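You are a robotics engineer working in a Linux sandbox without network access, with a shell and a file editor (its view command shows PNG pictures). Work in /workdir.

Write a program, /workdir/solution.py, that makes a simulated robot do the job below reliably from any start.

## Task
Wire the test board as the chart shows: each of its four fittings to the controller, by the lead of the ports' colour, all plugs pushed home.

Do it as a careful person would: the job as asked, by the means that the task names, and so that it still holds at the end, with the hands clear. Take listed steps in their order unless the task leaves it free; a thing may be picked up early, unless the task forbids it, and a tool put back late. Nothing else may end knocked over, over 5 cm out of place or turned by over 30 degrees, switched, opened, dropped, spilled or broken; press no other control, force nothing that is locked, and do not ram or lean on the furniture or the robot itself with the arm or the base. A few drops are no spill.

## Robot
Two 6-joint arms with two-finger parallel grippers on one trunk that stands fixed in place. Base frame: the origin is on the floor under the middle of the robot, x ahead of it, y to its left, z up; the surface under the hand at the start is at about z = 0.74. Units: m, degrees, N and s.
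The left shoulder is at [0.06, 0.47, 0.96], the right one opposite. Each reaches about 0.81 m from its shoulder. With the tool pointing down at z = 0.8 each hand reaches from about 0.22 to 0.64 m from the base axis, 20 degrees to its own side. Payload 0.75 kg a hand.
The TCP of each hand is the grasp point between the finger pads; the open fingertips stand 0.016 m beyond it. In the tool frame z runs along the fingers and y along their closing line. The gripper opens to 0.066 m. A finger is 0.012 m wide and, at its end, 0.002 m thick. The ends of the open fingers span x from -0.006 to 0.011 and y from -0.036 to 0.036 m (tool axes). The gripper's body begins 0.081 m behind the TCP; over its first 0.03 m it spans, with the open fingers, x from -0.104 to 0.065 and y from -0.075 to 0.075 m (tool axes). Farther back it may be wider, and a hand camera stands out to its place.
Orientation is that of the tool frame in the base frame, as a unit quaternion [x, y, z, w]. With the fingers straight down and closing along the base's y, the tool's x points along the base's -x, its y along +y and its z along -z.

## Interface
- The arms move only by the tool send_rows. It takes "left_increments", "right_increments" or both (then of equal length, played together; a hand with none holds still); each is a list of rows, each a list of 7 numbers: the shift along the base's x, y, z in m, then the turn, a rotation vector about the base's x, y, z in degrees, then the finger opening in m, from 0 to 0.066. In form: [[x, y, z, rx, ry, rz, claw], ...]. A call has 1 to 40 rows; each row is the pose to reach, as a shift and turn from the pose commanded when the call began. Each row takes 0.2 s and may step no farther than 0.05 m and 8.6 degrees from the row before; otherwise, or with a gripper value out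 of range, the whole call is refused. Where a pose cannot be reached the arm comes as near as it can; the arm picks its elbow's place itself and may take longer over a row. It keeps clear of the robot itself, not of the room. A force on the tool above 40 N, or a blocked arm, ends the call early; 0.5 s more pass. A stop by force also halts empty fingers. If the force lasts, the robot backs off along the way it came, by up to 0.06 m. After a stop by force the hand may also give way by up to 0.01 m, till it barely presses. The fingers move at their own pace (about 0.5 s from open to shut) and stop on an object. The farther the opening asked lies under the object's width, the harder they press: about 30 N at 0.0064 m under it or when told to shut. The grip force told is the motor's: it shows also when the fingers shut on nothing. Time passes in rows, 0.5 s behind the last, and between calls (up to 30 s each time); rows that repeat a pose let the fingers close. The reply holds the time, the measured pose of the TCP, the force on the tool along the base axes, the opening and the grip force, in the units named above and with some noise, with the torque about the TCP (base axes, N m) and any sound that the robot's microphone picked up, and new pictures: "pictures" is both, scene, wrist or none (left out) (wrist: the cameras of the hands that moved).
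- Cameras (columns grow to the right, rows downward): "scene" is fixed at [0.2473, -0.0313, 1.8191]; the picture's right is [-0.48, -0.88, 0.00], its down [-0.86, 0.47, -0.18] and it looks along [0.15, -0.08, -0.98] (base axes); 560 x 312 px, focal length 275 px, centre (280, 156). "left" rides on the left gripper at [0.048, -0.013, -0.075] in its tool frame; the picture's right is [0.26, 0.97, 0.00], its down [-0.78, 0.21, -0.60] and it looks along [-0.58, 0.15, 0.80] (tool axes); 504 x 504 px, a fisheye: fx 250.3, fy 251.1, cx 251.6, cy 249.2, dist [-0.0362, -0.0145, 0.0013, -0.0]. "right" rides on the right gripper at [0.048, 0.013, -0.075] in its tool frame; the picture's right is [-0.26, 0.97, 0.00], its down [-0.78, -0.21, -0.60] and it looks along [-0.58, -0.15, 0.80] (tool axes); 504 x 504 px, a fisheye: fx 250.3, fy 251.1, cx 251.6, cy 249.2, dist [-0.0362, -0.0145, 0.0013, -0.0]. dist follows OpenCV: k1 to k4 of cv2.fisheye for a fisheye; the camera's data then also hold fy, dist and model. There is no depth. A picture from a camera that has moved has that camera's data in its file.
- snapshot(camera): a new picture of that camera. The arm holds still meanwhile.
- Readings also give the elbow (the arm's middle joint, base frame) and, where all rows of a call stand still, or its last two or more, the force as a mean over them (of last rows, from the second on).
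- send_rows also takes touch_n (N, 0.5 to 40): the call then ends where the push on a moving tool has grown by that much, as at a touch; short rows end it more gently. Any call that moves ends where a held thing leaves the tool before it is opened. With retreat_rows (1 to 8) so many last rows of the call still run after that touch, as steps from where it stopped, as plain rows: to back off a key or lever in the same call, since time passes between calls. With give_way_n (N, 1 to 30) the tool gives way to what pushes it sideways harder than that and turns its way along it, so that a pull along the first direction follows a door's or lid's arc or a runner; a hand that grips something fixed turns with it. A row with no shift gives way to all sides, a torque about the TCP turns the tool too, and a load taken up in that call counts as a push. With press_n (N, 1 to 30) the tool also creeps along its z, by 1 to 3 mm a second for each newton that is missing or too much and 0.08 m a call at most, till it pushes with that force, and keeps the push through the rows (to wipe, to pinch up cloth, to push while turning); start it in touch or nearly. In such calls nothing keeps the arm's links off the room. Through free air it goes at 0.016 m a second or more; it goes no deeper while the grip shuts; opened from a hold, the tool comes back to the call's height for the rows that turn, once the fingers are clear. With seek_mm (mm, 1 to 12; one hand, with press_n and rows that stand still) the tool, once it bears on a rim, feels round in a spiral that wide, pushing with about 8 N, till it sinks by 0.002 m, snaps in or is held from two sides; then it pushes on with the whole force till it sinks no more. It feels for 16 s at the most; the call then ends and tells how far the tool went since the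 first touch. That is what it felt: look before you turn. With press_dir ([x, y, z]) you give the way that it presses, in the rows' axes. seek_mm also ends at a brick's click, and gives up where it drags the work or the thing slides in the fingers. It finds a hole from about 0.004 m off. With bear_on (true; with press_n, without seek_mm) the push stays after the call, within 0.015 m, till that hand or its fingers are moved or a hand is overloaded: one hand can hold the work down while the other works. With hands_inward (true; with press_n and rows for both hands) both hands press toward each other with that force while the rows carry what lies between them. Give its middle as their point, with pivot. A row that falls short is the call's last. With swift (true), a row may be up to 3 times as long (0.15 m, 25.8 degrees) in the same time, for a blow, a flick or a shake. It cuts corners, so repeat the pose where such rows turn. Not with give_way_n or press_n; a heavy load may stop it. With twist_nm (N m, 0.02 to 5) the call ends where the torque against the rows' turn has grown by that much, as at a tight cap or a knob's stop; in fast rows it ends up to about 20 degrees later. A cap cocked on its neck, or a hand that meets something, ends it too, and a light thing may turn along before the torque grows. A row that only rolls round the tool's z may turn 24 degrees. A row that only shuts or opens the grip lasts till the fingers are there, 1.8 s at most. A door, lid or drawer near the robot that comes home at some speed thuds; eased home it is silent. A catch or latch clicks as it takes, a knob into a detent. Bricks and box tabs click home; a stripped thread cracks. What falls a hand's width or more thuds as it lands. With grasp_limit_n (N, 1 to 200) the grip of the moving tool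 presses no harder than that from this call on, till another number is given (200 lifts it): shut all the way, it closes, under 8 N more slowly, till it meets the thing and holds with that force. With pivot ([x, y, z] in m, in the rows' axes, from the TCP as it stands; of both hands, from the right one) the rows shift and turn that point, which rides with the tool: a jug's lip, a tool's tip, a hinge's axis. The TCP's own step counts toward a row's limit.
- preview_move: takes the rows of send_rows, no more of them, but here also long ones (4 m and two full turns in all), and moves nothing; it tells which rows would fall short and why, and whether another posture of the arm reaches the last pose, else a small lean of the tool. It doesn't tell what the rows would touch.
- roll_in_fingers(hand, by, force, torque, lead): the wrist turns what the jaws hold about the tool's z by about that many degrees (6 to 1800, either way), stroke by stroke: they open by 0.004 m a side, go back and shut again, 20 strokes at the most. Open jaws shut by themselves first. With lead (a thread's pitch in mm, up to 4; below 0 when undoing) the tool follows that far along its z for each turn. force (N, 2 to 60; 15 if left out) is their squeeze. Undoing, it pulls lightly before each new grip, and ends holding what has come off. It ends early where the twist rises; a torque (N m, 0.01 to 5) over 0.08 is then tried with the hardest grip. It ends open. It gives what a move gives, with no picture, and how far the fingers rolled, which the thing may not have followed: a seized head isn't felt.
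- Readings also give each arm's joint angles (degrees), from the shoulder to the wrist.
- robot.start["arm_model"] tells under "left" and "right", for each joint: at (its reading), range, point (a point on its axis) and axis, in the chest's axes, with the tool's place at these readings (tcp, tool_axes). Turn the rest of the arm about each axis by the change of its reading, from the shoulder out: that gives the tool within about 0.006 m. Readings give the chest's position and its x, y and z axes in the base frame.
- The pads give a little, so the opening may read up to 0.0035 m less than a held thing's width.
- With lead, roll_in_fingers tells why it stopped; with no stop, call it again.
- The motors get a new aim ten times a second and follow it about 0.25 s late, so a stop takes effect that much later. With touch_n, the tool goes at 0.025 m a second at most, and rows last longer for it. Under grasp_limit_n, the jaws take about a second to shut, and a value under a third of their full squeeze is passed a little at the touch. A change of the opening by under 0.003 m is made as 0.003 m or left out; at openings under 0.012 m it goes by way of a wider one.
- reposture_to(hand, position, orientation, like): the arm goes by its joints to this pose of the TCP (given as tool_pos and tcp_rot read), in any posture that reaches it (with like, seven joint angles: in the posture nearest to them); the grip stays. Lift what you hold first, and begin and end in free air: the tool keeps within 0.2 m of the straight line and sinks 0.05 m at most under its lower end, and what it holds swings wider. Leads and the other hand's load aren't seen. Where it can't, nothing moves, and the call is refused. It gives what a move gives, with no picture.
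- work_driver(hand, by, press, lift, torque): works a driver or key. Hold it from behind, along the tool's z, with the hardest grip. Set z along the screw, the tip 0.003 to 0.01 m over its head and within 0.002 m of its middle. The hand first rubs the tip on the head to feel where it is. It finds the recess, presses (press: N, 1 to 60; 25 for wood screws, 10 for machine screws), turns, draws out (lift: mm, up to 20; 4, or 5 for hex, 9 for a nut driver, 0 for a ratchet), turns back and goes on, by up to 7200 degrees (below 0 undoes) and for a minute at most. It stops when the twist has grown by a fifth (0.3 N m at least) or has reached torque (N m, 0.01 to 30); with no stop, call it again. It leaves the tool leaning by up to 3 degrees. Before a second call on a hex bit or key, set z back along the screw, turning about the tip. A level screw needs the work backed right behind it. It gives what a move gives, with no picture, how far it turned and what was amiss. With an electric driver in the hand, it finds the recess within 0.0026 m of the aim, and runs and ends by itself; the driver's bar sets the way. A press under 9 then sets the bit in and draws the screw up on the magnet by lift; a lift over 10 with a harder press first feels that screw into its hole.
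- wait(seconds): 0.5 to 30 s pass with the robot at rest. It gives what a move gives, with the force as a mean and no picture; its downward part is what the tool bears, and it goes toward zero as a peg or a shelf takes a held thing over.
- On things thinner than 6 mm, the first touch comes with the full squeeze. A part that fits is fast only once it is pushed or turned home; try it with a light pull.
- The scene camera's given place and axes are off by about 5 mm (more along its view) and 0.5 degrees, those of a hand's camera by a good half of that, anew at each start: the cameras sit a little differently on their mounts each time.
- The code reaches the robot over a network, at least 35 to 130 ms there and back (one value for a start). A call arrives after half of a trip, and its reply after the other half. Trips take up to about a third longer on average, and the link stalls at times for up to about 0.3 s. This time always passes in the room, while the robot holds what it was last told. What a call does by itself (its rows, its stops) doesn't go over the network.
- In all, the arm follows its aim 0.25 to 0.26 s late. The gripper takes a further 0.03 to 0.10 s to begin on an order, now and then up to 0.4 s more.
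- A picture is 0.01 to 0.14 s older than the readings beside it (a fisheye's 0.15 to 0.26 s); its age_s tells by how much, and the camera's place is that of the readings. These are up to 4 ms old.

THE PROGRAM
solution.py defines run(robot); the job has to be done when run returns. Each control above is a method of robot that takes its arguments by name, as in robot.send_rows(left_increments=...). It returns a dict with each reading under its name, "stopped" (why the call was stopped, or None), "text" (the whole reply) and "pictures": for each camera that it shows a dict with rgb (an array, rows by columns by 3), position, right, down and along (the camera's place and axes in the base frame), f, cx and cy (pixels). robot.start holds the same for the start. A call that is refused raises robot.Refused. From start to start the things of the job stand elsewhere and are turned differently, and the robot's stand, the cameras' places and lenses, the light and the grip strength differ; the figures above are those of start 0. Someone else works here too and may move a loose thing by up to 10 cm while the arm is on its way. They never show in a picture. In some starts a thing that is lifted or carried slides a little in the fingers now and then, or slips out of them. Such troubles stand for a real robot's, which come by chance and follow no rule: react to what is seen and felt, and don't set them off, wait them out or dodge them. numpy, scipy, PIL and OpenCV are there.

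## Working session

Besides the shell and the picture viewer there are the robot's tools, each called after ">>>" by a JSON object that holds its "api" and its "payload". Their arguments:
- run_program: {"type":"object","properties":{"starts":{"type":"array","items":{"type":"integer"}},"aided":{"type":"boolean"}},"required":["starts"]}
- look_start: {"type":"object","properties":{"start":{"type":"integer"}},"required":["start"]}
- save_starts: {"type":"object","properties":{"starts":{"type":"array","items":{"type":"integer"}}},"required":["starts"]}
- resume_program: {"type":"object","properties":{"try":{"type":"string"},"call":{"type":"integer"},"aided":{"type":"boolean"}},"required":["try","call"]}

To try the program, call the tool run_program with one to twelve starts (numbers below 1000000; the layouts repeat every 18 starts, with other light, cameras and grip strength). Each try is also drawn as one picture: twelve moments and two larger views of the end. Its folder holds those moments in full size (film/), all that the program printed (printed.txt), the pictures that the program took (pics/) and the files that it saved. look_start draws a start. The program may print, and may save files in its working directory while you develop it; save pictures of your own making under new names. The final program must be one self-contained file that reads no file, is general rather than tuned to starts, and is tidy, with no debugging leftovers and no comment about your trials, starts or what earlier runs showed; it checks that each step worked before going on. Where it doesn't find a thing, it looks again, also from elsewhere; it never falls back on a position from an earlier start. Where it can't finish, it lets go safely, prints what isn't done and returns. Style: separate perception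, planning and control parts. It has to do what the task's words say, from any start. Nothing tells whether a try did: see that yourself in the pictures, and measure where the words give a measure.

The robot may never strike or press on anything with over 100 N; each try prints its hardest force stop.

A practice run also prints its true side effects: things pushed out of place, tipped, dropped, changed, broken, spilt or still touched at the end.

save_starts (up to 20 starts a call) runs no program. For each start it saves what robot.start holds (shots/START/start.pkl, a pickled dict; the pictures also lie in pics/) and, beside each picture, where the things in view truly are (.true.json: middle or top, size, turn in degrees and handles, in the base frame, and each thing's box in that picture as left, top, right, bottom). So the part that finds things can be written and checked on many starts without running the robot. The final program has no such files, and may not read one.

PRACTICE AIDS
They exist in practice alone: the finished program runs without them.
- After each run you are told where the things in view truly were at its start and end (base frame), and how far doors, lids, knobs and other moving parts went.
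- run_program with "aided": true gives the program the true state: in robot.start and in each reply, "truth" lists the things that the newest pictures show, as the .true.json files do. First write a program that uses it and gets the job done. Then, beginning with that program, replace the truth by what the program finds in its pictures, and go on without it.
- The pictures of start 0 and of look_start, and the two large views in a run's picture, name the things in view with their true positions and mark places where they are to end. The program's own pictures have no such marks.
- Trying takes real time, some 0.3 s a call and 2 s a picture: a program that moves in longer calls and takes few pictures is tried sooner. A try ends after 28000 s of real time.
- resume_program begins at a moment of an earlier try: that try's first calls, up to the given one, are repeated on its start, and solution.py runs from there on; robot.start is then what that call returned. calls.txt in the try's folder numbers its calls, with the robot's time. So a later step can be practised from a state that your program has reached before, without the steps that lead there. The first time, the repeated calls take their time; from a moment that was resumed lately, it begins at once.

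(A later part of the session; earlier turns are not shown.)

```bash
cd /workdir; ls; cat build.sh; wc -l src/*.py; cat src/a_head.py src/a_kin.py
```

```text
build.sh
dev
pics
runs
shots
solution.py
src
start0
tmp
cd /workdir; cat src/a_head.py src/a_kin.py src/[b-f]_*.py src/z_dev.py > solution.py; python3 -c "import ast;ast.parse(open('/workdir/solution.py').read())"
   92 src/a_head.py
   36 src/a_kin.py
  377 src/b_see.py
  133 src/c_cal.py
  320 src/d_plan.py
  120 src/e_arm.py
  430 src/f_job.py
   40 src/z_dev.py
 1548 total
"""Wires the test board: each lead joins the two ports of its colour.

Parts: geometry, perception (ports, plugs, the arms' errors), planning, control, and the job.
"""
import contextlib
import functools
import itertools

import cv2
import numpy as np
from scipy import ndimage
from scipy.spatial.transform import Rotation

COLOURS = ("yellow", "red", "green", "blue")
SIDES = ("left", "right")

# Sizes of the parts, in metres. A plug's frame lies in the middle of its coloured body, x toward the pin.
TABLE_Z = 0.74
PORT_Z = TABLE_Z + 0.039
RING_RADIUS = 0.01035
BODY_HALF = np.array([0.015, 0.007, 0.0072])
BODY_ROUND = 0.0034
SLEEVE = np.array([[-0.016, 0.005], [-0.019, 0.0045], [-0.022, 0.004], [-0.025, 0.0032], [-0.029, 0.0022]])
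PIN_TIP = 0.0245
PIN_LENGTH = 0.009
CORD_LENGTH, CORD_RADIUS = 0.39, 0.0022
FITTINGS_TOP = TABLE_Z + 0.125
LYING_Z = TABLE_Z + 0.007

UP = np.array([0.0, 0.0, 1.0])
TOOL_DOWN = np.diag([-1.0, 1.0, -1.0])


# ---------------------------------------------------------------- geometry

def unit(v):
    v = np.asarray(v, float)
    return v / np.maximum(np.linalg.norm(v, axis=-1, keepdims=True), 1e-12)


def turn(vector):
    """Rotation matrix of a rotation vector in degrees."""
    v = np.radians(np.asarray(vector, float))
    angle = np.sqrt(v @ v)
    if angle < 1e-12:
        return np.eye(3)
    x, y, z = v / angle
    cross = np.array([[0, -z, y], [z, 0, -x], [-y, x, 0]])
    return np.eye(3) + np.sin(angle) * cross + (1 - np.cos(angle)) * cross @ cross


def turn_of(matrix):
    """Rotation vector, in degrees, of a rotation matrix."""
    return Rotation.from_matrix(matrix).as_rotvec(degrees=True)


def frame(heading, pitch=0.0, roll=0.0):
    """Axes turned by heading, rolled about their x, and with that x then raised by pitch."""
    return turn([0, 0, heading]) @ turn([roll, 0, 0]) @ turn([0, -pitch, 0])


def heading_of(direction):
    return np.degrees(np.arctan2(direction[1], direction[0]))


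def wrap(angle):
    return (angle + 180) % 360 - 180


def orthonormal(matrix):
    u, _, vt = np.linalg.svd(np.asarray(matrix, float))
    return u @ vt


class Pose:
    """A place p and axes R (as columns)."""

    def __init__(self, p, R):
        self.p, self.R = np.array(p, float), np.array(R, float)

    def __matmul__(self, other):
        return Pose(self.p + self.R @ other.p, self.R @ other.R)

    def inverse(self):
        return Pose(-self.p @ self.R, self.R.T)

    def place(self, points):
        return self.p + np.asarray(points, float) @ self.R.T

    def shifted(self, shift):
        return Pose(self.p + shift, self.R)


class Kinematics:
    """One arm's chain of six joints; angles in degrees."""

    def __init__(self, start, side):
        model = start["arm_model"][side]
        chest = Pose(start["chest position"], np.array(start["chest axes"]).T)
        self.used = [i for i, axis in enumerate(model["axis"]) if any(axis)]
        self.zero = np.array(model["at"])[self.used]
        self.low, self.high = np.array(model["range"])[self.used].T
        self.points = chest.place(np.array(model["point"])[self.used])
        self.axes = unit(np.array(model["axis"])[self.used] @ chest.R.T)
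        self.tool = chest @ Pose(model["tcp"], orthonormal(np.array(model["tool_axes"]).T))

    def forward(self, joints):
        """The tool's pose, and how it shifts (m) and turns (rad) per radian of each joint."""
        p, R = np.zeros(3), np.eye(3)
        axes, points = np.empty((6, 3)), np.empty((6, 3))
        for i, angle in enumerate(joints - self.zero):
            axes[i], points[i] = R @ self.axes[i], p + R @ self.points[i]
            R = R @ turn(self.axes[i] * angle)
            p = points[i] - R @ self.points[i]
        tool = Pose(p, R) @ self.tool
        return tool, np.vstack([np.cross(axes, tool.p - points).T, axes.T])

    def inverse(self, goal, joints):
        """The angles for the goal, searched from the given ones, and whether they reach it."""
        for _ in range(25):
            tool, slope = self.forward(joints)
            error = np.r_[goal.p - tool.p, np.radians(turn_of(goal.R @ tool.R.T))]
            if np.abs(error).max() < 1e-5:
                return joints, True
            step = np.linalg.solve(slope.T @ slope + 1e-6 * np.eye(6), slope.T @ error)
            joints = np.clip(joints + np.degrees(step) * min(1, 0.4 / np.abs(step).max()), self.low, self.high)
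        return joints, False
```

```bash
cd /workdir; cat src/b_see.py
```

```text
# ---------------------------------------------------------------- perception: pictures

HUE = {"red": (1, 12), "yellow": (48, 9), "green": (143, 22), "blue": (221, 14)}
LEAST_SATURATION = {"red": 0.32, "yellow": 0.4, "green": 0.2, "blue": 0.3}
CHROMA = {"red": (1, -0.5, -0.5), "yellow": (0.5, 0.5, -1), "green": (-1, 1, 0), "blue": (-1, 0, 1)}


def white_balanced(rgb):
    """The picture without its colour cast; most of what it shows is grey."""
    pixels = rgb[::4, ::4].reshape(-1, 3).astype(np.float32)
    pixels = np.vstack([pixels[(pixels.min(1) > 50) & (pixels.max(1) < 245)], np.ones((1, 3), np.float32)])
    return rgb / np.clip(np.median(pixels / pixels.mean(1, keepdims=True), axis=0), 0.85, 1.15)


class View:
    """A fisheye picture together with the best known pose of its camera."""

    def __init__(self, picture, pose):
        self.pose = pose
        self.rgb = white_balanced(picture["rgb"])
        self.focal = np.array([picture["f"], picture["fy"]])
        self.centre = np.array([picture["cx"], picture["cy"]])
        self.dist = np.array(picture["dist"])
        self.last = np.array(self.rgb.shape[1::-1]) - 1
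        self.hsv = cv2.cvtColor(cv2.GaussianBlur(self.rgb, (0, 0), 0.8) / 255, cv2.COLOR_RGB2HSV)
        self.value = np.ascontiguousarray(self.hsv[..., 2])
        self.masks = {c: self._mask(c) for c in COLOURS}
        self.chroma = {c: cv2.GaussianBlur(self.rgb @ np.float32(CHROMA[c]), (0, 0), 0.6) for c in COLOURS}

    def _mask(self, colour):
        hue, saturation, value = np.moveaxis(self.hsv, -1, 0)
        middle, width = HUE[colour]
        mask = (np.abs(wrap(hue - middle)) < width) & (saturation > LEAST_SATURATION[colour])
        return (mask & (saturation * value > 0.05)).astype(np.uint8)

    def other_colours(self, colour):
        return np.max([mask for other, mask in self.masks.items() if other != colour], axis=0)

    def _stretch(self, angle):
        return 1 + np.polyval(np.r_[self.dist[::-1], 0], angle ** 2)

    def project(self, points):
        local = (np.asarray(points) - self.pose.p) @ self.pose.R
        radius = np.maximum(np.hypot(local[..., 0], local[..., 1]), 1e-12)
        angle = np.minimum(np.arctan2(radius, local[..., 2]), 1.6)
        return local[..., :2] * (angle * self._stretch(angle) / radius)[..., None] * self.focal + self.centre

    def rays(self, pixels):
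        flat = (np.asarray(pixels, float) - self.centre) / self.focal
        radius = np.maximum(np.linalg.norm(flat, axis=-1), 1e-12)
        angle = radius
        for _ in range(8):
            angle = radius / self._stretch(angle)
        local = np.concatenate([flat * (np.sin(angle) / radius)[..., None], np.cos(angle)[..., None]], -1)
        return local @ self.pose.R.T

    def at_height(self, pixels, z):
        """Where the pixels' rays come down to the height z."""
        rays = self.rays(pixels)
        return self.pose.p + rays * ((z - self.pose.p[2]) / np.minimum(rays[..., 2], -1e-3))[..., None]

    def pixel_size(self, points):
        return np.linalg.norm(points - self.pose.p, axis=-1) / self.focal[0]

    def shows(self, points):
        pixels = self.project(points)
        return np.linalg.norm(pixels - self.centre, axis=-1) < self.centre.min()

    @staticmethod
    def sample(image, pixels):
        return ndimage.map_coordinates(image, [pixels[..., 1], pixels[..., 0]], order=1, output=float)

    def edges(self, colour, inner, outer, reach):
        """Finds where the colour ends near an outline, given as points on it and just outside it.

        Returns the rays through the edge points, and which of them are clear edges.
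        """
        pixels = self.project(inner)
        normals = unit(self.project(outer) - pixels)
        steps = np.arange(-reach - 3, reach + 3.01, 0.5)
        profile = self.sample(self.chroma[colour], pixels[:, None] + steps[:, None] * normals[:, None])
        fall = profile[:, 4:-8] - profile[:, 8:-4]
        best = np.argmax(fall * (1 - 0.3 * (steps[6:-6] / reach) ** 2), axis=1)
        window = np.take_along_axis(profile, best[:, None] + np.arange(13), axis=1)
        high, low = window[:, :3].mean(1), window[:, -3:].mean(1)
        share = np.clip((window - low[:, None]) / np.maximum(high - low, 1e-3)[:, None], -0.1, 1.1)
        offset = steps[best] + 0.25 * (share[:, 1:] + share[:, :-1]).sum(1)
        found = pixels + offset[:, None] * normals
        hue = self.hsv[..., 0][tuple(np.clip(np.round(found - 2 * normals).astype(int), 0, self.last).T[::-1])]
        coloured = np.abs(wrap(hue - HUE[colour][0])) < 1.3 * HUE[colour][1]
        return self.rays(found), coloured & (high > 7) & (low < 0.5 * high)


def jacobian(function, x, steps):
    """The function's value, and its change for a whole step in each variable."""
    value = function(x)
    return value, np.array([function(x + 1e-4 * step) - value for step in np.diag(steps)]).T * 1e4


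def robust_fit(misfit, start, spread, scales=(3, 1.5, 0.7, 0.5)):
    """Least squares that keeps near the start and, by ever finer scales, ignores outliers among the misfits."""
    spread = np.broadcast_to(spread, len(start))
    x = np.zeros(len(start))
    for scale in scales:
        error, slope = jacobian(misfit, start + x * spread, spread)
        step = np.zeros_like(x)
        for _ in range(3):
            weighted = slope.T / (scale ** 2 + (error + slope @ step) ** 2)
            step = -np.linalg.solve(weighted @ slope + np.eye(len(x)), weighted @ error + x)
        x += step
    return start + x * spread


# ---------------------------------------------------------------- perception: ports

BLOOM = 0.3  # pixels by which a colour spreads onto black
CIRCLE = np.array([[0, np.cos(a), np.sin(a)] for a in np.radians(np.arange(0, 360, 5))])


def fit_ring(view, colour, centre, heading, spread=0.02, rim=CIRCLE):
    """Fits a port's ring to the picture. Returns its centre and the share of its rim that agrees."""
    axes = frame(heading)
    spokes = rim @ axes.T
    share = 0.0
    for reach in (4, 2, 2):
        rays, clear = view.edges(colour, centre + RING_RADIUS * spokes, centre + 1.05 * RING_RADIUS * spokes, reach)
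        if clear.sum() < 15:
            return centre, 0.0
        rays = rays[clear]

        def misfit(x):
            hits = view.pose.p + rays * (((x - view.pose.p) @ axes[:, 0]) / (rays @ axes[:, 0]))[:, None]
            return (np.linalg.norm(hits - x, axis=1) - RING_RADIUS) / view.pixel_size(x) - BLOOM

        centre = robust_fit(misfit, centre, spread, (reach / 2, 0.7, 0.5))
        share = np.sum(np.abs(misfit(centre)) < 0.8) / len(rim)
    return centre, share


def find_rings(view, heading):
    """All the free ports that the picture shows whole, as (colour, centre)."""
    found = []
    spokes = CIRCLE @ frame(heading).T
    for colour in COLOURS:
        count, labels, stats, _ = cv2.connectedComponentsWithStats(view.masks[colour])
        for label in range(1, count):
            if stats[label, cv2.CC_STAT_AREA] < 40:
                continue
            rays = view.rays(np.argwhere(labels == label)[:, ::-1])
            middle = unit(rays.mean(0))
            longest = np.sqrt(np.linalg.eigvalsh(np.cov(rays.T))[-1])
            centre = view.pose.p + middle * 0.56 * RING_RADIUS / longest
            if abs(centre[2] - PORT_Z) > 0.07 or middle @ frame(heading)[:, 0] < 0.45:
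                continue
            centre, share = fit_ring(view, colour, centre, heading)
            if share < 0.85:
                continue
            hole, band, face = (view.project(centre + r * spokes) for r in (0.001, 0.0075, 0.0145))
            chroma = view.chroma[colour]
            strength = np.median(view.sample(chroma, band))
            hollow = view.sample(chroma, hole).mean() < 0.7 * strength
            on_black = np.median(view.sample(view.value, face)) < 0.7 * np.median(view.sample(view.value, band))
            if hollow and on_black and np.percentile(view.sample(chroma, face), 80) < 0.35 * strength:
                found.append((colour, centre))
    return found


# ---------------------------------------------------------------- perception: plugs

DBG=[]
SIGHT = 0.33  # how far from the camera plugs are looked for
FADE = 0.25  # pixels by which a plug's colour ends inside its outline
NOSE_UP = 1.4  # degrees by which shading makes a held plug look raised at its nose
CORNERS = np.array(list(itertools.product((-1.0, 1.0), repeat=3)))
BOX_EDGES = np.array([(i, j) for i in range(8) for j in range(i) if np.sum(CORNERS[i] != CORNERS[j]) == 1])
AXIS_CROSS = np.cross(np.eye(3)[:, None], np.eye(3)).reshape(3, 9)


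def body_clearance(eye, rays, plug):
    """How far each ray passes outside the plug's body, a rounded box (below zero: through it)."""
    half = BODY_HALF - BODY_ROUND
    rays, centre = rays @ plug.R, (plug.p - eye) @ plug.R
    sides = unit((rays @ AXIS_CROSS).reshape(-1, 3, 3))
    depth = (np.abs(sides @ centre) - np.abs(sides) @ half).max(1)
    corners = centre + CORNERS * half
    across = corners - (rays @ corners.T)[..., None] * rays[:, None]
    begin = across[:, BOX_EDGES[:, 0]]
    along = across[:, BOX_EDGES[:, 1]] - begin
    t = np.clip(-(begin * along).sum(-1) / np.maximum((along * along).sum(-1), 1e-14), 0, 1)
    gap = np.linalg.norm(begin + t[..., None] * along, axis=-1).min(1)
    return np.where(depth < 0, depth, gap) - BODY_ROUND


def body_outline(eye, plug, count=80):
    """Points round the body's outline as seen from the eye, but for the sleeve, and the outward directions."""
    distance = np.linalg.norm(plug.p - eye)
    sight = (plug.p - eye) / distance
    first = unit(np.cross(sight, [0.3, 0.9, 0.1]))
    plane = np.array([first, np.cross(sight, first)])
    balls = plug.place(CORNERS * (BODY_HALF - BODY_ROUND))[:, None] + BODY_ROUND * CIRCLE[::3, 1:] @ plane
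    balls = balls.reshape(-1, 3) - eye
    flat = (balls @ plane.T) * (distance / (balls @ sight))[:, None]
    hull = flat[cv2.convexHull(np.float32(flat * 1000), returnPoints=False)[:, 0]]
    hull = np.vstack([hull, hull[:1]])
    run = np.r_[0, np.cumsum(np.linalg.norm(np.diff(hull, axis=0), axis=1))]
    stops = np.linspace(0, run[-1], count, endpoint=False)
    points = np.c_[np.interp(stops, run, hull[:, 0]), np.interp(stops, run, hull[:, 1])]
    tangent = unit(np.roll(points, -1, 0) - np.roll(points, 1, 0))
    outward = np.c_[tangent[:, 1], -tangent[:, 0]]
    outward *= np.sign(np.sum(outward * points))
    points = plug.p + points @ plane
    rays = unit(points - eye)
    sleeve = plug.place(SLEEVE[:, :1] * [1, 0, 0]) - eye
    gaps = np.linalg.norm(sleeve - (rays @ sleeve.T)[..., None] * rays[:, None], axis=-1) - SLEEVE[:, 1]
    bare = gaps.min(1) > 0.0007
    return points[bare], outward[bare] @ plane


def fit_plug(view, colour, pose_of, start, spread, reaches):
    """Fits the body of a plug whose pose is pose_of(x). Returns x and the share of the outline that agrees."""
    start, spread = np.array(start, float), np.array(spread, float)
    x, share = start, 0.0
    for reach in reaches:
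        points, outward = body_outline(view.pose.p, pose_of(x))
        rays, clear = view.edges(colour, points, points + 0.0005 * outward, reach)
        if clear.sum() < 15:
            return x, 0.0
        rays = rays[clear]

        def misfit(guess):
            plug = pose_of(guess)
            return body_clearance(view.pose.p, rays, plug) / view.pixel_size(plug.p) + FADE

        x = robust_fit(misfit, x, spread, (reach / 2, 0.7, 0.5))
        share = np.sum(np.abs(misfit(x)) < 0.9) / len(points)
    return x, share


def lying_pose(x):
    return Pose(x[:3], frame(x[3]))


def tail_score(view, colour, plug, shifts=np.zeros(3)):
    """How much the picture looks like a black sleeve and then a cord behind the (shifted) body, up to 2."""

    def sample(image, points):
        return view.sample(image, view.project(shifts[..., None, :] + plug.place(points)))

    sleeve = sample(view.value, [[-x, y, 0.001] for x in (0.0195, 0.021, 0.0225) for y in (-0.001, 0.001)])
    beside = sample(view.value, [[x, y, -0.007] for x in (-0.035, 0.035) for y in (-0.016, 0.016)])
    cord = [sample(view.masks[colour], [[-x, y, -0.002] for y in np.arange(-0.006, 0.0061, 0.0015)]).max(-1)
            for x in (0.031, 0.035, 0.039)]
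    return 1 - sleeve.mean(-1) / np.maximum(beside.max(-1), 0.05) + np.mean(cord, axis=0)


def likeness(view, colour, mask, plug, shifts):
    """How much the picture looks like the plug at each shift: colour up to its outline, and a tail behind it."""
    points, outward = body_outline(view.pose.p, plug, 32)
    inside, outside = (view.sample(mask, view.project(shifts[:, None] + points + d * outward)).mean(1)
                       for d in (-0.002, 0.002))
    return inside - 0.6 * outside + 0.25 * tail_score(view, colour, plug, shifts) + 0.05 * plug.R[0, 0]


def plug_cores(view, mask, allowed):
    """Groups of allowed places on the table where a mask is as thick as a plug's body."""
    thickness = cv2.distanceTransform(mask, cv2.DIST_L2, 5)
    pixels = np.argwhere(thickness > 2)[:, ::-1]
    places = view.at_height(pixels, LYING_Z)
    sizes = view.pixel_size(places)
    thick = (thickness[pixels[:, 1], pixels[:, 0]] * sizes > 0.0042) & (sizes < SIGHT / view.focal[0]) & allowed(places)
    cores = np.zeros_like(mask)
    cores[pixels[thick, 1], pixels[thick, 0]] = 1
    count, labels = cv2.connectedComponents(cores)
    groups = [labels[pixels[:, 1], pixels[:, 0]] == label for label in range(1, count)]
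    return [np.unique(np.round(places[group] / 0.003), axis=0) * [0.003, 0.003, 0] + LYING_Z * UP
            for group in groups if 1e-5 < np.sum(sizes[group] ** 2) < 1.3e-3]


def find_plugs(view, colour, allowed):
    """The poses of the plugs of a colour that lie on the allowed places, also side by side or under a cord."""
    gaps = cv2.morphologyEx(view.masks[colour], cv2.MORPH_CLOSE, np.ones((13, 13)))
    mask = view.masks[colour] | gaps & cv2.dilate(view.other_colours(colour), np.ones((5, 5)))
    found = []
    for places in plug_cores(view, mask, allowed):
        for _ in range(2):
            for plug in found:
                places = places[np.any(np.abs(plug.inverse().place(places)) > [0.025, 0.011, 1], axis=1)]
            if not len(places):
                break
            middle, headings = places.mean(0), np.arange(-180, 180, 12.0)
            scores = np.array([likeness(view, colour, mask, Pose(middle, frame(h)), places - middle) for h in headings])
            heading, place = np.unravel_index(np.argmax(scores), scores.shape)
            if scores.max() < 0.8:
                break
            x, share = fit_plug(view, colour, lying_pose, [*places[place], headings[heading]],
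                                [0.008, 0.008, 0.008, 12], (5, 3, 2, 2))
            plug = lying_pose(x)
            doubt = 0.004 + 12 * view.pixel_size(plug.p)
            whole = view.shows(plug.place(CORNERS * BODY_HALF)).all()
            DBG.append((colour, x.round(3), round(share,2), round(float(tail_score(view, colour, plug)),2), round(scores.max(),2), whole))
            if share < 0.4 or not whole or not -2 * doubt < x[2] - LYING_Z < 0.05 or tail_score(view, colour, plug) < 1:
                break
            if x[2] < LYING_Z + doubt:
                plug = Pose(view.at_height(view.project(plug.p), LYING_Z), plug.R)
            if all(np.linalg.norm(plug.p - other.p) > 0.01 for other in found):
                found.append(plug)
    return found


def nudged(plug, x):
    """The plug shifted by x[:3] and turned by x[3:], along its own axes."""
    return plug @ Pose(x[:3], turn(x[3:]))


def track_plug(view, colour, expected, spread):
    """Fits a plug near an expected pose; spread tells how far it may be off along and about its own axes."""
    x, share = fit_plug(view, colour, lambda x: nudged(expected, x), np.zeros(6), spread, (8, 5, 3, 2, 2))
    return nudged(expected, x), share


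def track_held(view, colour, expected):
    """Fits a plug between the shut fingers, where it may have slid or pivoted."""
    plug, _ = track_plug(view, colour, expected, [0.003, 0.0015, 0.003, 0.05, 8, 0.05])
    pivot = turn_of(expected.R.T @ plug.R)[1] + NOSE_UP
    if abs(pivot) > 3.5:
        expected = Pose(plug.p, expected.R @ turn([0, pivot, 0]))
    return track_plug(view, colour, expected, [0.0015, 0.0015, 0.0015, 0.05, 0.05, 0.05])


def plug_standout(view, colour, seat):
    """How far a plug stands out of its port, from the ring's top to where its sleeve begins. None: no plug is seen."""
    face = seat.place([PIN_TIP - PIN_LENGTH, 0, 0])
    heading = heading_of(seat.R[:, 0])
    centre, share = fit_ring(view, colour, face, heading, [0.0004, 0.003, 0.003], CIRCLE[CIRCLE[:, 2] > -0.1])
    seat = Pose(seat.p + (centre - face) * (share > 0.5), frame(heading))
    body = view.project(seat.place([[x, y, 0.007] for x in np.linspace(-0.012, 0, 7) for y in (-0.003, 0, 0.003)]))
    if view.sample(view.masks[colour], body).mean() < 0.5:
        return None
    out = np.arange(-0.005, 0.011, 0.0001)
    strip = seat.place([[[SLEEVE[0, 0] - d, y, SLEEVE[0, 1]] for y in (-0.001, 0, 0.001)] for d in out])
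    profile = view.sample(view.chroma[colour], view.project(strip)).mean(1)
    return out[np.argmin(ndimage.gaussian_filter1d(profile, 5, order=1))]


def trace_cord(view, colour, plug):
    """Poses along the cord behind a lying plug, at the height of the plug's middle and with x toward the plug."""
    across = np.arange(-0.005, 0.0051, 0.0005)
    places, heading, lost = [plug.place([-0.022, 0, 0]), plug.place([-0.028, 0, 0])], heading_of(plug.R[:, 0]), 0
    holds = []
    while len(holds) < 14 and lost < 3:
        ahead = Pose(places[-1], frame(heading)) @ Pose([-0.006, 0, 0], np.eye(3))
        seen = view.sample(view.masks[colour], view.project(ahead.place([[0, y, -0.003] for y in across])))
        lost = 0 if seen.sum() > 3 and view.shows(ahead.p) else lost + 1
        places.append(ahead.p if lost else ahead.place([0, seen @ across / seen.sum(), 0]))
        heading = heading_of(places[-3] - places[-1])
        if not lost:
            holds.append(Pose(places[-1], frame(heading)))
    return holds


def clutter(view, colour, hold, own, reach):
    """The share of the fingers' room at a hold, out to reach on either side, that other cords and plugs take.

    own is the half width of what is to be gripped.
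    """
    room = np.array([[x, y, 0] for x in np.linspace(-0.013, 0.007, 11) for y in np.linspace(-reach, reach, 21)])
    pixels = view.project(hold.place(room))
    beside = view.sample(view.masks[colour], pixels) * (np.abs(room[:, 1]) > own + 0.004)
    return np.maximum(view.sample(view.other_colours(colour), pixels), beside).mean()


def cord_over(view, colour, plug):
    """Whether another lead's cord lies across a plug's body in the picture."""
    pixels = view.project(plug.place([[x, y, 0.004] for x in np.linspace(-0.012, 0.012, 13)
                                      for y in np.linspace(-0.004, 0.004, 5)]))
    return view.sample(view.other_colours(colour), pixels).mean() > 0.1
```

```bash
cd /workdir; cat src/c_cal.py src/d_plan.py
```

```text
# ---------------------------------------------------------------- perception: the board and the arms' errors

class ArmModel:
    """Where a hand and its camera truly are: the read joints have offsets, and the camera sits off its place."""

    SPREAD = np.array([1.5, 1, 1, 2.5, 2.5, 3.5] + [0.003] * 3 + [0.3] * 3)
    USUAL_JOINTS = np.array([40.0, 25, 75, 0, 55, 40])

    def __init__(self, start, side):
        self.chain = Kinematics(start, side)
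        joints = np.array(start[f"{side}_joint angles"])[self.chain.used]
        picture = start["pictures"][side]
        camera = Pose(picture["position"], orthonormal(np.array([picture[k] for k in ("right", "down", "along")]).T))
        self.mount = self.chain.forward(joints)[0].inverse() @ camera
        self.error = np.zeros(12)

    def tool(self, joints):
        return self.chain.forward(joints + self.error[:6])[0]

    def camera(self, joints, error):
        return self.chain.forward(joints + error[:6])[0] @ self.mount @ Pose(error[6:9], turn(error[9:]))

    def joints_for(self, tool):
        """The joint readings that bring the tool truly to a pose in the usual posture, and whether they can be had."""
        joints, reached = self.chain.inverse(tool, self.USUAL_JOINTS)
        if joints[4] < 0:
            flipped = np.r_[joints[:3], wrap(joints[3] + 180), -joints[4], wrap(joints[5] + 180)]
            joints, reached = self.chain.inverse(tool, flipped)
        joints = joints - self.error[:6]
        return joints, reached and np.all((joints > self.chain.low + 1) & (joints < self.chain.high - 1))


class Port:
    def __init__(self, colour, centre):
        self.colour, self.centre = colour, np.array(centre)
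        self.plugged = False
        self.side, self.joints = None, None  # the arm that put the plug in, and its joints then
        self.standout = 0.0  # how far the plug looked to stand out when it had just snapped in
        self.failures = 0


class Board:
    """The row of ports. It is fitted to all the sightings so far, together with the errors of both arms."""

    def __init__(self, models):
        self.models = models
        self.heading = 0.0
        self.ports = []
        self.sightings = []

    @property
    def axis(self):
        """The way in which a plug goes in."""
        return frame(self.heading)[:, 0]

    def gap(self, points):
        """How far points lie in front of the ports' faces."""
        return (self.ports[0].centre - points) @ self.axis

    def seat(self, port, standoff=-PIN_LENGTH, roll=0.0):
        """The pose of a plug in line with a port, its tip so far in front of the face."""
        return Pose(port.centre - (PIN_TIP + standoff) * self.axis, frame(self.heading, 0, roll))

    def open_table(self, eye, colour, places):
        """Which places lie in front of the ports, and are not seen through a seated plug of that colour."""
        clear, rays = self.gap(places) > 0.005, unit(places - eye)
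        for port in self.ports:
            if port.colour == colour and port.plugged:
                for point in self.seat(port).place([[-0.01, 0, 0], [0, 0, 0], [0.01, 0, 0]]):
                    clear &= np.linalg.norm(np.cross(rays, point - eye), axis=1) > 0.013
        return clear

    def record(self, side, joints, view):
        """Keeps the rings that a picture shows."""
        local = view.pose.inverse()
        rings = [(colour, local.place(centre)) for colour, centre in find_rings(view, self.heading)]
        if rings:
            self.sightings.append((side, joints, rings))

    def _cameras(self, errors):
        return [self.models[side].camera(joints, errors[side]) for side, joints, _ in self.sightings]

    def _seen_rings(self):
        cameras = self._cameras({side: model.error for side, model in self.models.items()})
        return [(index, colour, local, camera.place(local))
                for index, (camera, sighting) in enumerate(zip(cameras, self.sightings)) for colour, local in sighting[2]]

    def gather_ports(self):
        """Groups the rings seen into ports, at most two of a colour, from left to right."""
        self.ports = []
        seen = self._seen_rings()
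        if not seen:
            return
        front = np.median([place[0] for *_, place in seen])
        for colour in COLOURS:
            places = np.array([p for _, c, _, p in seen if c == colour and abs(p[0] - front) < 0.07]).reshape(-1, 3)
            for _ in range(2):
                if len(places):
                    close = np.abs(places[:, None, 1] - places[:, 1]) < 0.045
                    group = close[np.argmax(close.sum(1))]
                    self.ports.append(Port(colour, np.median(places[group], axis=0)))
                    places = places[np.abs(places[:, 1] - self.ports[-1].centre[1]) > 0.06]
        self.ports.sort(key=lambda port: -port.centre[1])

    def refine(self):
        matches = []
        for index, colour, local, place in self._seen_rings():
            gaps = [np.linalg.norm(port.centre - place) if port.colour == colour else 1 for port in self.ports]
            if min(gaps) < 0.055:
                matches.append((index, int(np.argmin(gaps)), local))
        views, ports, seen = (np.array(column) for column in zip(*matches))
        ranges = np.linalg.norm(seen, axis=1)

        def centres(x):
            along = x[27:]
            return np.c_[np.full(len(along), x[24]), along, np.full(len(along), x[26])] @ frame(x[25]).T

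        def misfit(x):
            cameras = self._cameras({"left": x[:12], "right": x[12:24]})
            eyes, axes = np.array([c.p for c in cameras]), np.array([c.R for c in cameras])
            expected = np.einsum("ni,nij->nj", centres(x)[ports] - eyes[views], axes[views])
            return np.r_[250 * (unit(expected) - unit(seen)).ravel(),
                         (np.linalg.norm(expected, axis=1) - ranges) / (0.15 * ranges ** 2)]

        local = np.array([port.centre for port in self.ports]) @ frame(self.heading)
        prior = np.r_[np.zeros(24), np.median(local[:, 0]), 0, PORT_Z, local[:, 1]]
        spread = np.r_[ArmModel.SPREAD, ArmModel.SPREAD, 0.05, 5, 0.001, np.full(len(local), 0.05)]
        x = robust_fit(misfit, prior, spread, (20, 6, 2, 0.8, 0.6))
        self.models["left"].error, self.models["right"].error, self.heading = x[:12], x[12:24], x[25]
        for port, centre in zip(self.ports, centres(x)):
            port.centre = centre

# ---------------------------------------------------------------- planning: grips and postures

TIP_HEIGHT = 0.0115  # the TCP stands this far above the middle of a plug when the fingertips touch the table
HAND_HULL = np.array([[x, y, -0.081] for x in (-0.104, 0.065) for y in (-0.075, 0.075)]
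                     + [[0.065, y, -0.065] for y in (-0.03, 0.03)])
PITCHES = (10, 15, 20, 25, 30, 35, 40)
RELAY_PITCHES = (-10, 0, 10, 20, 30, 40)


class Grip:
    """How the hand stands to a plug or a cord that it takes: pitched forward, and a little rolled or swung."""

    def __init__(self, pitch, roll=0.0, swing=0.0):
        self.pitch, self.roll, self.swing = pitch, roll, swing

    def tool(self, plug):
        R = frame(heading_of(plug.R[:, 0]) + self.swing, self.pitch, self.roll) @ TOOL_DOWN
        return Pose(plug.p + R[:, 2] * TIP_HEIGHT / R[2, 2], R)

    def held(self):
        """The plug in the tool's frame, once the shut fingers have squared it."""
        return Grip(self.pitch).tool(Pose(np.zeros(3), np.eye(3))).inverse()


def posture_cost(model, board, tool):
    """How awkward a pose is for an arm: stretched, with a straight wrist or close to things. inf: impossible."""
    hull = tool.place(HAND_HULL)
    room = min(np.min(np.maximum(board.gap(hull), hull[:, 2] - FITTINGS_TOP)), hull[:, 2].min() - TABLE_Z - 0.01)
    wrist = tool.p - 0.2 * tool.R[:, 2] - model.chain.points[1]
    if room < 0 or np.linalg.norm(wrist) > 0.62:
        return np.inf
    (_, shoulder, elbow, forearm, bend, spin), reached = model.joints_for(tool)
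    if not reached or shoulder > 66 or elbow < 25 or bend < 14 or abs(forearm) > 95 or abs(spin) > 168:
        return np.inf
    excess = np.array([(shoulder - 50) / 8, (30 - bend) / 8, (abs(forearm) - 55) / 20, (0.012 - room) / 0.006])
    return np.sum(np.maximum(excess, 0) ** 2)


def best_grips(model, board, plug, pitches):
    """For each pitch that can take the plug, the least cost and its grip."""
    grips = []
    leans = sorted(((roll / 6) ** 2 + (swing / 8) ** 2, roll, swing)
                   for roll in (0, -7, 7, -14, 14) for swing in (0, -12, 12))
    for pitch in pitches:
        best = (np.inf, None)
        for extra, roll, swing in leans:
            if extra < best[0]:
                grip = Grip(pitch, roll, swing)
                cost = extra + posture_cost(model, board, grip.tool(plug))
                if cost < best[0]:
                    best = (cost, grip)
        if best[1]:
            grips.append(best)
    return grips


def best_roll(model, board, port, held):
    """The least cost of seating a held plug, and the roll about its round pin that it takes."""
    best = (np.inf, 0.0)
    for roll in (0, -8, 8, -16, 16, -24, 24):
        extra = (roll / 14) ** 2
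        if extra < best[0]:
            poses = [board.seat(port, standoff, roll) @ held.inverse() for standoff in (-PIN_LENGTH - 0.01, 0.03)]
            best = min(best, (extra + max(posture_cost(model, board, pose) for pose in poses), roll))
    return best


def plan_transfer(models, board, plug, port):
    """The least cost of bringing a plug to a port in one go, with the arm and the grip."""
    best = (np.inf, None, None)
    for side, model in models.items():
        for cost, grip in best_grips(model, board, plug, PITCHES):
            cost += ((grip.pitch - 25) / 12) ** 2
            if cost < best[0]:
                cost += best_roll(model, board, port, grip.held())[0]
                if cost < best[0]:
                    best = (cost, side, grip)
    return best


def best_spot(model, board, held, spots):
    """The least cost of laying a held plug down, and the one of the rated spots that has it."""
    best = (np.inf, None)
    for cost, spot in spots:
        if cost < best[0]:
            cost += posture_cost(model, board, spot @ held.inverse())
            if cost < best[0]:
                best = (cost, spot)
    return best


def plan_relay(models, board, plug, spots):
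    """The least cost of moving a plug to one of the rated spots, with the arm and the grip."""
    best = (np.inf, None, None)
    for side, model in models.items():
        for cost, grip in best_grips(model, board, plug, RELAY_PITCHES):
            cost += ((grip.pitch - 25) / 20) ** 2
            if cost < best[0]:
                cost += best_spot(model, board, grip.held(), spots)[0]
                if cost < best[0]:
                    best = (cost, side, grip)
    return best


def plan_draw(model, board, holds):
    """The least cost of gripping a cord at one of the rated holds, with that hold and the grip."""
    best = (np.inf, None, None)
    for hindrance, hold in sorted(holds, key=lambda rated: rated[0]):
        if hindrance < best[0]:
            for cost, grip in best_grips(model, board, hold, RELAY_PITCHES):
                cost += hindrance + ((grip.pitch - 8) / 15) ** 2
                if cost < best[0]:
                    best = (cost, hold, grip)
    return best


# ---------------------------------------------------------------- planning: the order, and the cords

PLUG_LINE = np.array([[x, 0, 0] for x in (0.02, 0.01, 0, -0.01, -0.02)])
STIFF_LINE = np.array([[x, 0, 0] for x in np.arange(0.015, -0.06, -0.008)])  # a touch here levers a plug out
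FINGER_TIPS = np.array([[x, y, 0] for x in (-0.025, -0.01, 0.005) for y in np.linspace(-0.018, 0.018, 5)])
FINGER_BACKS = np.array([[x, y, 0] for x in (-0.03, -0.018, -0.006) for y in np.linspace(-0.034, 0.034, 9)])
COVERED = 1.5  # from this cover on, a plug is not to be taken where it lies


def cord_course(ends):
    """Points along the likely course of a lead from one plug to the other, or of its start if only one is known."""
    if len(ends) < 2:
        return np.array([end.place([x, 0, 0]) for end in ends for x in np.arange(0.02, -0.1, -0.01)]).reshape(-1, 3)
    one, other = ends
    first, last = one.place([-0.026, 0, 0]), other.place([-0.026, 0, 0])
    t, bows = np.linspace(0, 1, 50)[:, None], np.arange(0.02, 0.4, 0.02)[:, None, None]
    courses = ((1 - t) ** 3 * first + 3 * (1 - t) ** 2 * t * (first - bows * one.R[:, 0])
               + 3 * (1 - t) * t ** 2 * (last - bows * other.R[:, 0]) + t ** 3 * last)
    lengths = np.linalg.norm(np.diff(courses, axis=1), axis=2).sum(1)
    return np.vstack([one.place(PLUG_LINE), courses[np.argmin(np.abs(lengths - CORD_LENGTH))], other.place(PLUG_LINE[::-1])])


def crowding(points, course, width=0.016):
    """1 where the course runs through the points as seen from above, falling off toward 0 beside them."""
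    gaps = np.linalg.norm(points[:, None, :2] - course[:, :2], axis=-1)
    return np.exp(-(gaps.min(initial=1.0) / width) ** 2)


def twist(board, plug, other, port, other_port):
    """Up to 1 where a plug does not keep to the same side of the lead's other plug as its port to the other's."""
    sideways = frame(board.heading)[:, 1]
    apart = (plug.p - other.p) @ sideways * np.sign((port.centre - other_port.centre) @ sideways)
    return np.clip((0.04 - apart) / 0.04, 0, 1)


class Lead:
    """One state of a lead: its loose plugs, the ports it is in and those still free, each from left to right."""

    def __init__(self, board, loose, taken, free):
        self.board, self.loose, self.taken, self.free = board, loose, taken, free
        self.ends = [board.seat(port) for port in taken] + loose
        self.course = cord_course(self.ends)
        self.stiff = np.array([board.seat(port).place(STIFF_LINE) for port in taken]).reshape(-1, 3)
        self.steps = {(plug, port): Lead(board, [p for p in loose if p is not plug], taken + [port],
                                         [p for p in free if p is not port])
                      for plug in loose for port in free}

    @classmethod
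    def of(cls, board, loose, colour):
        ports = [port for port in board.ports if port.colour == colour]
        return cls(board, sorted(loose[colour], key=lambda plug: -plug.p[1]),
                   [port for port in ports if port.plugged], [port for port in ports if not port.plugged])

    def port_for(self, plug):
        if len(self.loose) == len(self.free):
            return self.free[self.loose.index(plug)]
        return min(self.free, key=lambda port: np.linalg.norm(port.centre - plug.p))

    def spans(self, port=None):
        """Whether the lead is in at both ends with that port, or with any, between them."""
        return len(self.taken) == 2 and any(np.prod([end.centre[1] - other.centre[1] for end in self.taken]) < 0
                                            for other in ([port] if port else self.board.ports))

    def jostle(self, hold):
        """Up to 1 where the backs of fingers that take something lying there would touch a seated plug."""
        return crowding(hold.place(FINGER_BACKS), self.stiff, 0.01)

    def cover(self, plug):
        """How much this lead is in the way of fingers that take a lying plug, its own or another's."""
        tips = plug.place(FINGER_TIPS)
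        if not self.taken:
            return 0.0 if plug in self.ends else 0.5 * crowding(tips, self.course)
        course = self.course[:len(self.course) // 2] if plug in self.ends else self.course
        return 3 * max(crowding(tips, course), 1.5 * self.jostle(plug))

    @functools.cache
    def hindrance(self, plug, port):
        """How much this lead hinders bringing a plug, its own or another's, to a port."""
        seat = self.board.seat(port)
        cost = self.cover(plug)
        if plug not in self.ends:
            crossing = bool(self.taken) * crowding(seat.place(STIFF_LINE), self.course)
            return cost + 8 * self.spans(port) + self.spans() + crossing
        if len(self.loose) == 2:
            after = self.steps[plug, port]
            cost += 10 * (port is not self.port_for(plug)) + (np.linalg.norm(seat.p - after.loose[0].p) / 0.24) ** 4
            cost += 4 * twist(self.board, seat, after.loose[0], port, after.free[0])
        return cost


def rank_transfers(leads):
    """The (cost, plug, port) that may come next, by the cost of the best whole order that begins with them."""

    def options(states):
        for i, lead in enumerate(states):
            for (plug, port), after in lead.steps.items():
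                cost = sum(other.hindrance(plug, port) for other in states)
                yield cost + least(states[:i] + (after,) + states[i + 1:]), plug, port

    @functools.cache
    def least(states):
        return min((option[0] for option in options(states)), default=0.0)

    return sorted(options(tuple(leads)), key=lambda option: option[0] + 2 * option[2].failures)


def rate_spots(board, leads, plug, port, coming=None):
    """Places to move a plug to that is meant for a port, as (cost, pose).

    Good ones lie in the open with the leads as they are, as they are about to be (coming), and as they will end.
    """
    index = COLOURS.index(port.colour)
    own = (coming or leads)[index]
    others = {lead for states in (leads, coming or leads) for i, lead in enumerate(states) if i != index}
    partner = [end for end in own.ends if end is not plug][:1]
    other_port = [p for p in own.taken + own.free if p is not port][:1]
    finished = [Lead(board, [], lead.taken + lead.free, []) for i, lead in enumerate(leads) if i != index]
    weights = {lead: 2 for lead in others} | {lead: 0.7 for lead in finished if not lead.spans()}
    weights[Lead(board, [], other_port, [])] = 2 if own.taken else 0.7
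    lying = [(p, i != index) for i, lead in enumerate(leads) for p in lead.loose if p is not plug]
    turned = abs(wrap(heading_of(plug.R[:, 0]) - board.heading)) > 80
    spots = []
    for gap, aside, heading in itertools.product((0.065, 0.085, 0.11, 0.14), np.arange(-0.3, 0.301, 0.0125),
                                                 (0, -45, 45) if turned else (0,)):
        place = port.centre + frame(board.heading) @ [-gap, aside, 0]
        spot = Pose([*place[:2], LYING_Z], frame(board.heading + heading))
        cost = (aside / 0.25) ** 2 + (np.linalg.norm(spot.p - plug.p) / 0.2) ** 2 + ((gap - 0.08) / 0.06) ** 2
        cost += (heading / 25) ** 2 + sum((np.linalg.norm(spot.p - end.p) / 0.26) ** 6 for end in partner)
        cost += sum(3 * twist(board, spot, end, port, p) for end, p in zip(partner, other_port))
        if cost < 12:
            course = cord_course([spot] + partner)
            cost += sum(weight * lead.cover(spot) for lead, weight in weights.items())
            for other, foreign in lying:
                cost += 8 * crowding(spot.place(FINGER_TIPS), other.place(PLUG_LINE))
                cost += 4 * foreign * crowding(other.place(FINGER_TIPS), course)
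            spots.append((cost, spot))
    return sorted(spots, key=lambda rated: rated[0])


class Move:
    """One taking of a plug: to its port or, if spots are given, to the best of them."""

    def __init__(self, plug, port, cost, side, grip, spots=None):
        self.plug, self.port, self.cost, self.side, self.grip, self.spots = plug, port, cost, side, grip, spots


def next_move(models, board, leads, may_relay):
    """The best next move, or None. A plug that is out of reach, or about to be covered, is moved aside first."""

    def relay(plug, port, coming=None):
        spots = rate_spots(board, leads, plug, port, coming)
        move = Move(plug, port, *plan_relay(models, board, plug, spots), spots)
        return move if move.side else None

    def cover(plug, states):
        return sum(lead.cover(plug) for lead in states)

    def frees(move, states):
        """Whether a relay brings its plug into the open."""
        spot = best_spot(models[move.side], board, move.grip.held(), move.spots)[1]
        return cover(spot, [lead for lead in states if move.plug not in lead.ends]) < COVERED

    for order, plug, port in rank_transfers(leads):
        move = Move(plug, port, *plan_transfer(models, board, plug, port))
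        if not move.side or may_relay(port.colour) and move.cost > 12:
            aside = relay(plug, port)
            if aside and aside.cost < move.cost - 5:
                return aside
        if not move.side:
            continue
        after = [lead.steps.get((plug, port), lead) for lead in leads]
        for colour, lead in zip(COLOURS, after):
            for other in lead.loose:
                if may_relay(colour) and cover(other, leads) < COVERED < cover(other, after):
                    aside = relay(other, lead.port_for(other), after)
                    if aside and aside.cost < 12 and frees(aside, after):
                        return aside
        return move
    return None



# ---------------------------------------------------------------- planning: where to look from

VIEW_Z = TABLE_Z + 0.12


def within_reach(model, tool):
    """The pose, drawn toward the shoulder if the arm would otherwise be stretched."""
    inward = unit((model.chain.points[1] - tool.p) * [1, 1, 0])
    for shift in np.arange(0, 0.1, 0.01):
        joints, reached = model.joints_for(tool.shifted(shift * inward))
        if reached and joints[2] > 20:
            return tool.shifted(shift * inward)
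    return tool


def viewpoint(model, board, place):
    """The cost and the pose from which an arm best looks down at a place."""
    poses = []
    for gap, pitch in itertools.product((0.075, 0.095, 0.115), range(10, 41, 5)):
        tool = Pose([*(place - gap * board.axis)[:2], VIEW_Z], frame(board.heading, pitch) @ TOOL_DOWN)
        poses.append((min(posture_cost(model, board, tool), 1000) + (pitch / 15) ** 2 + 100 * gap, tool))
    return min(poses, key=lambda rated: rated[0])
```

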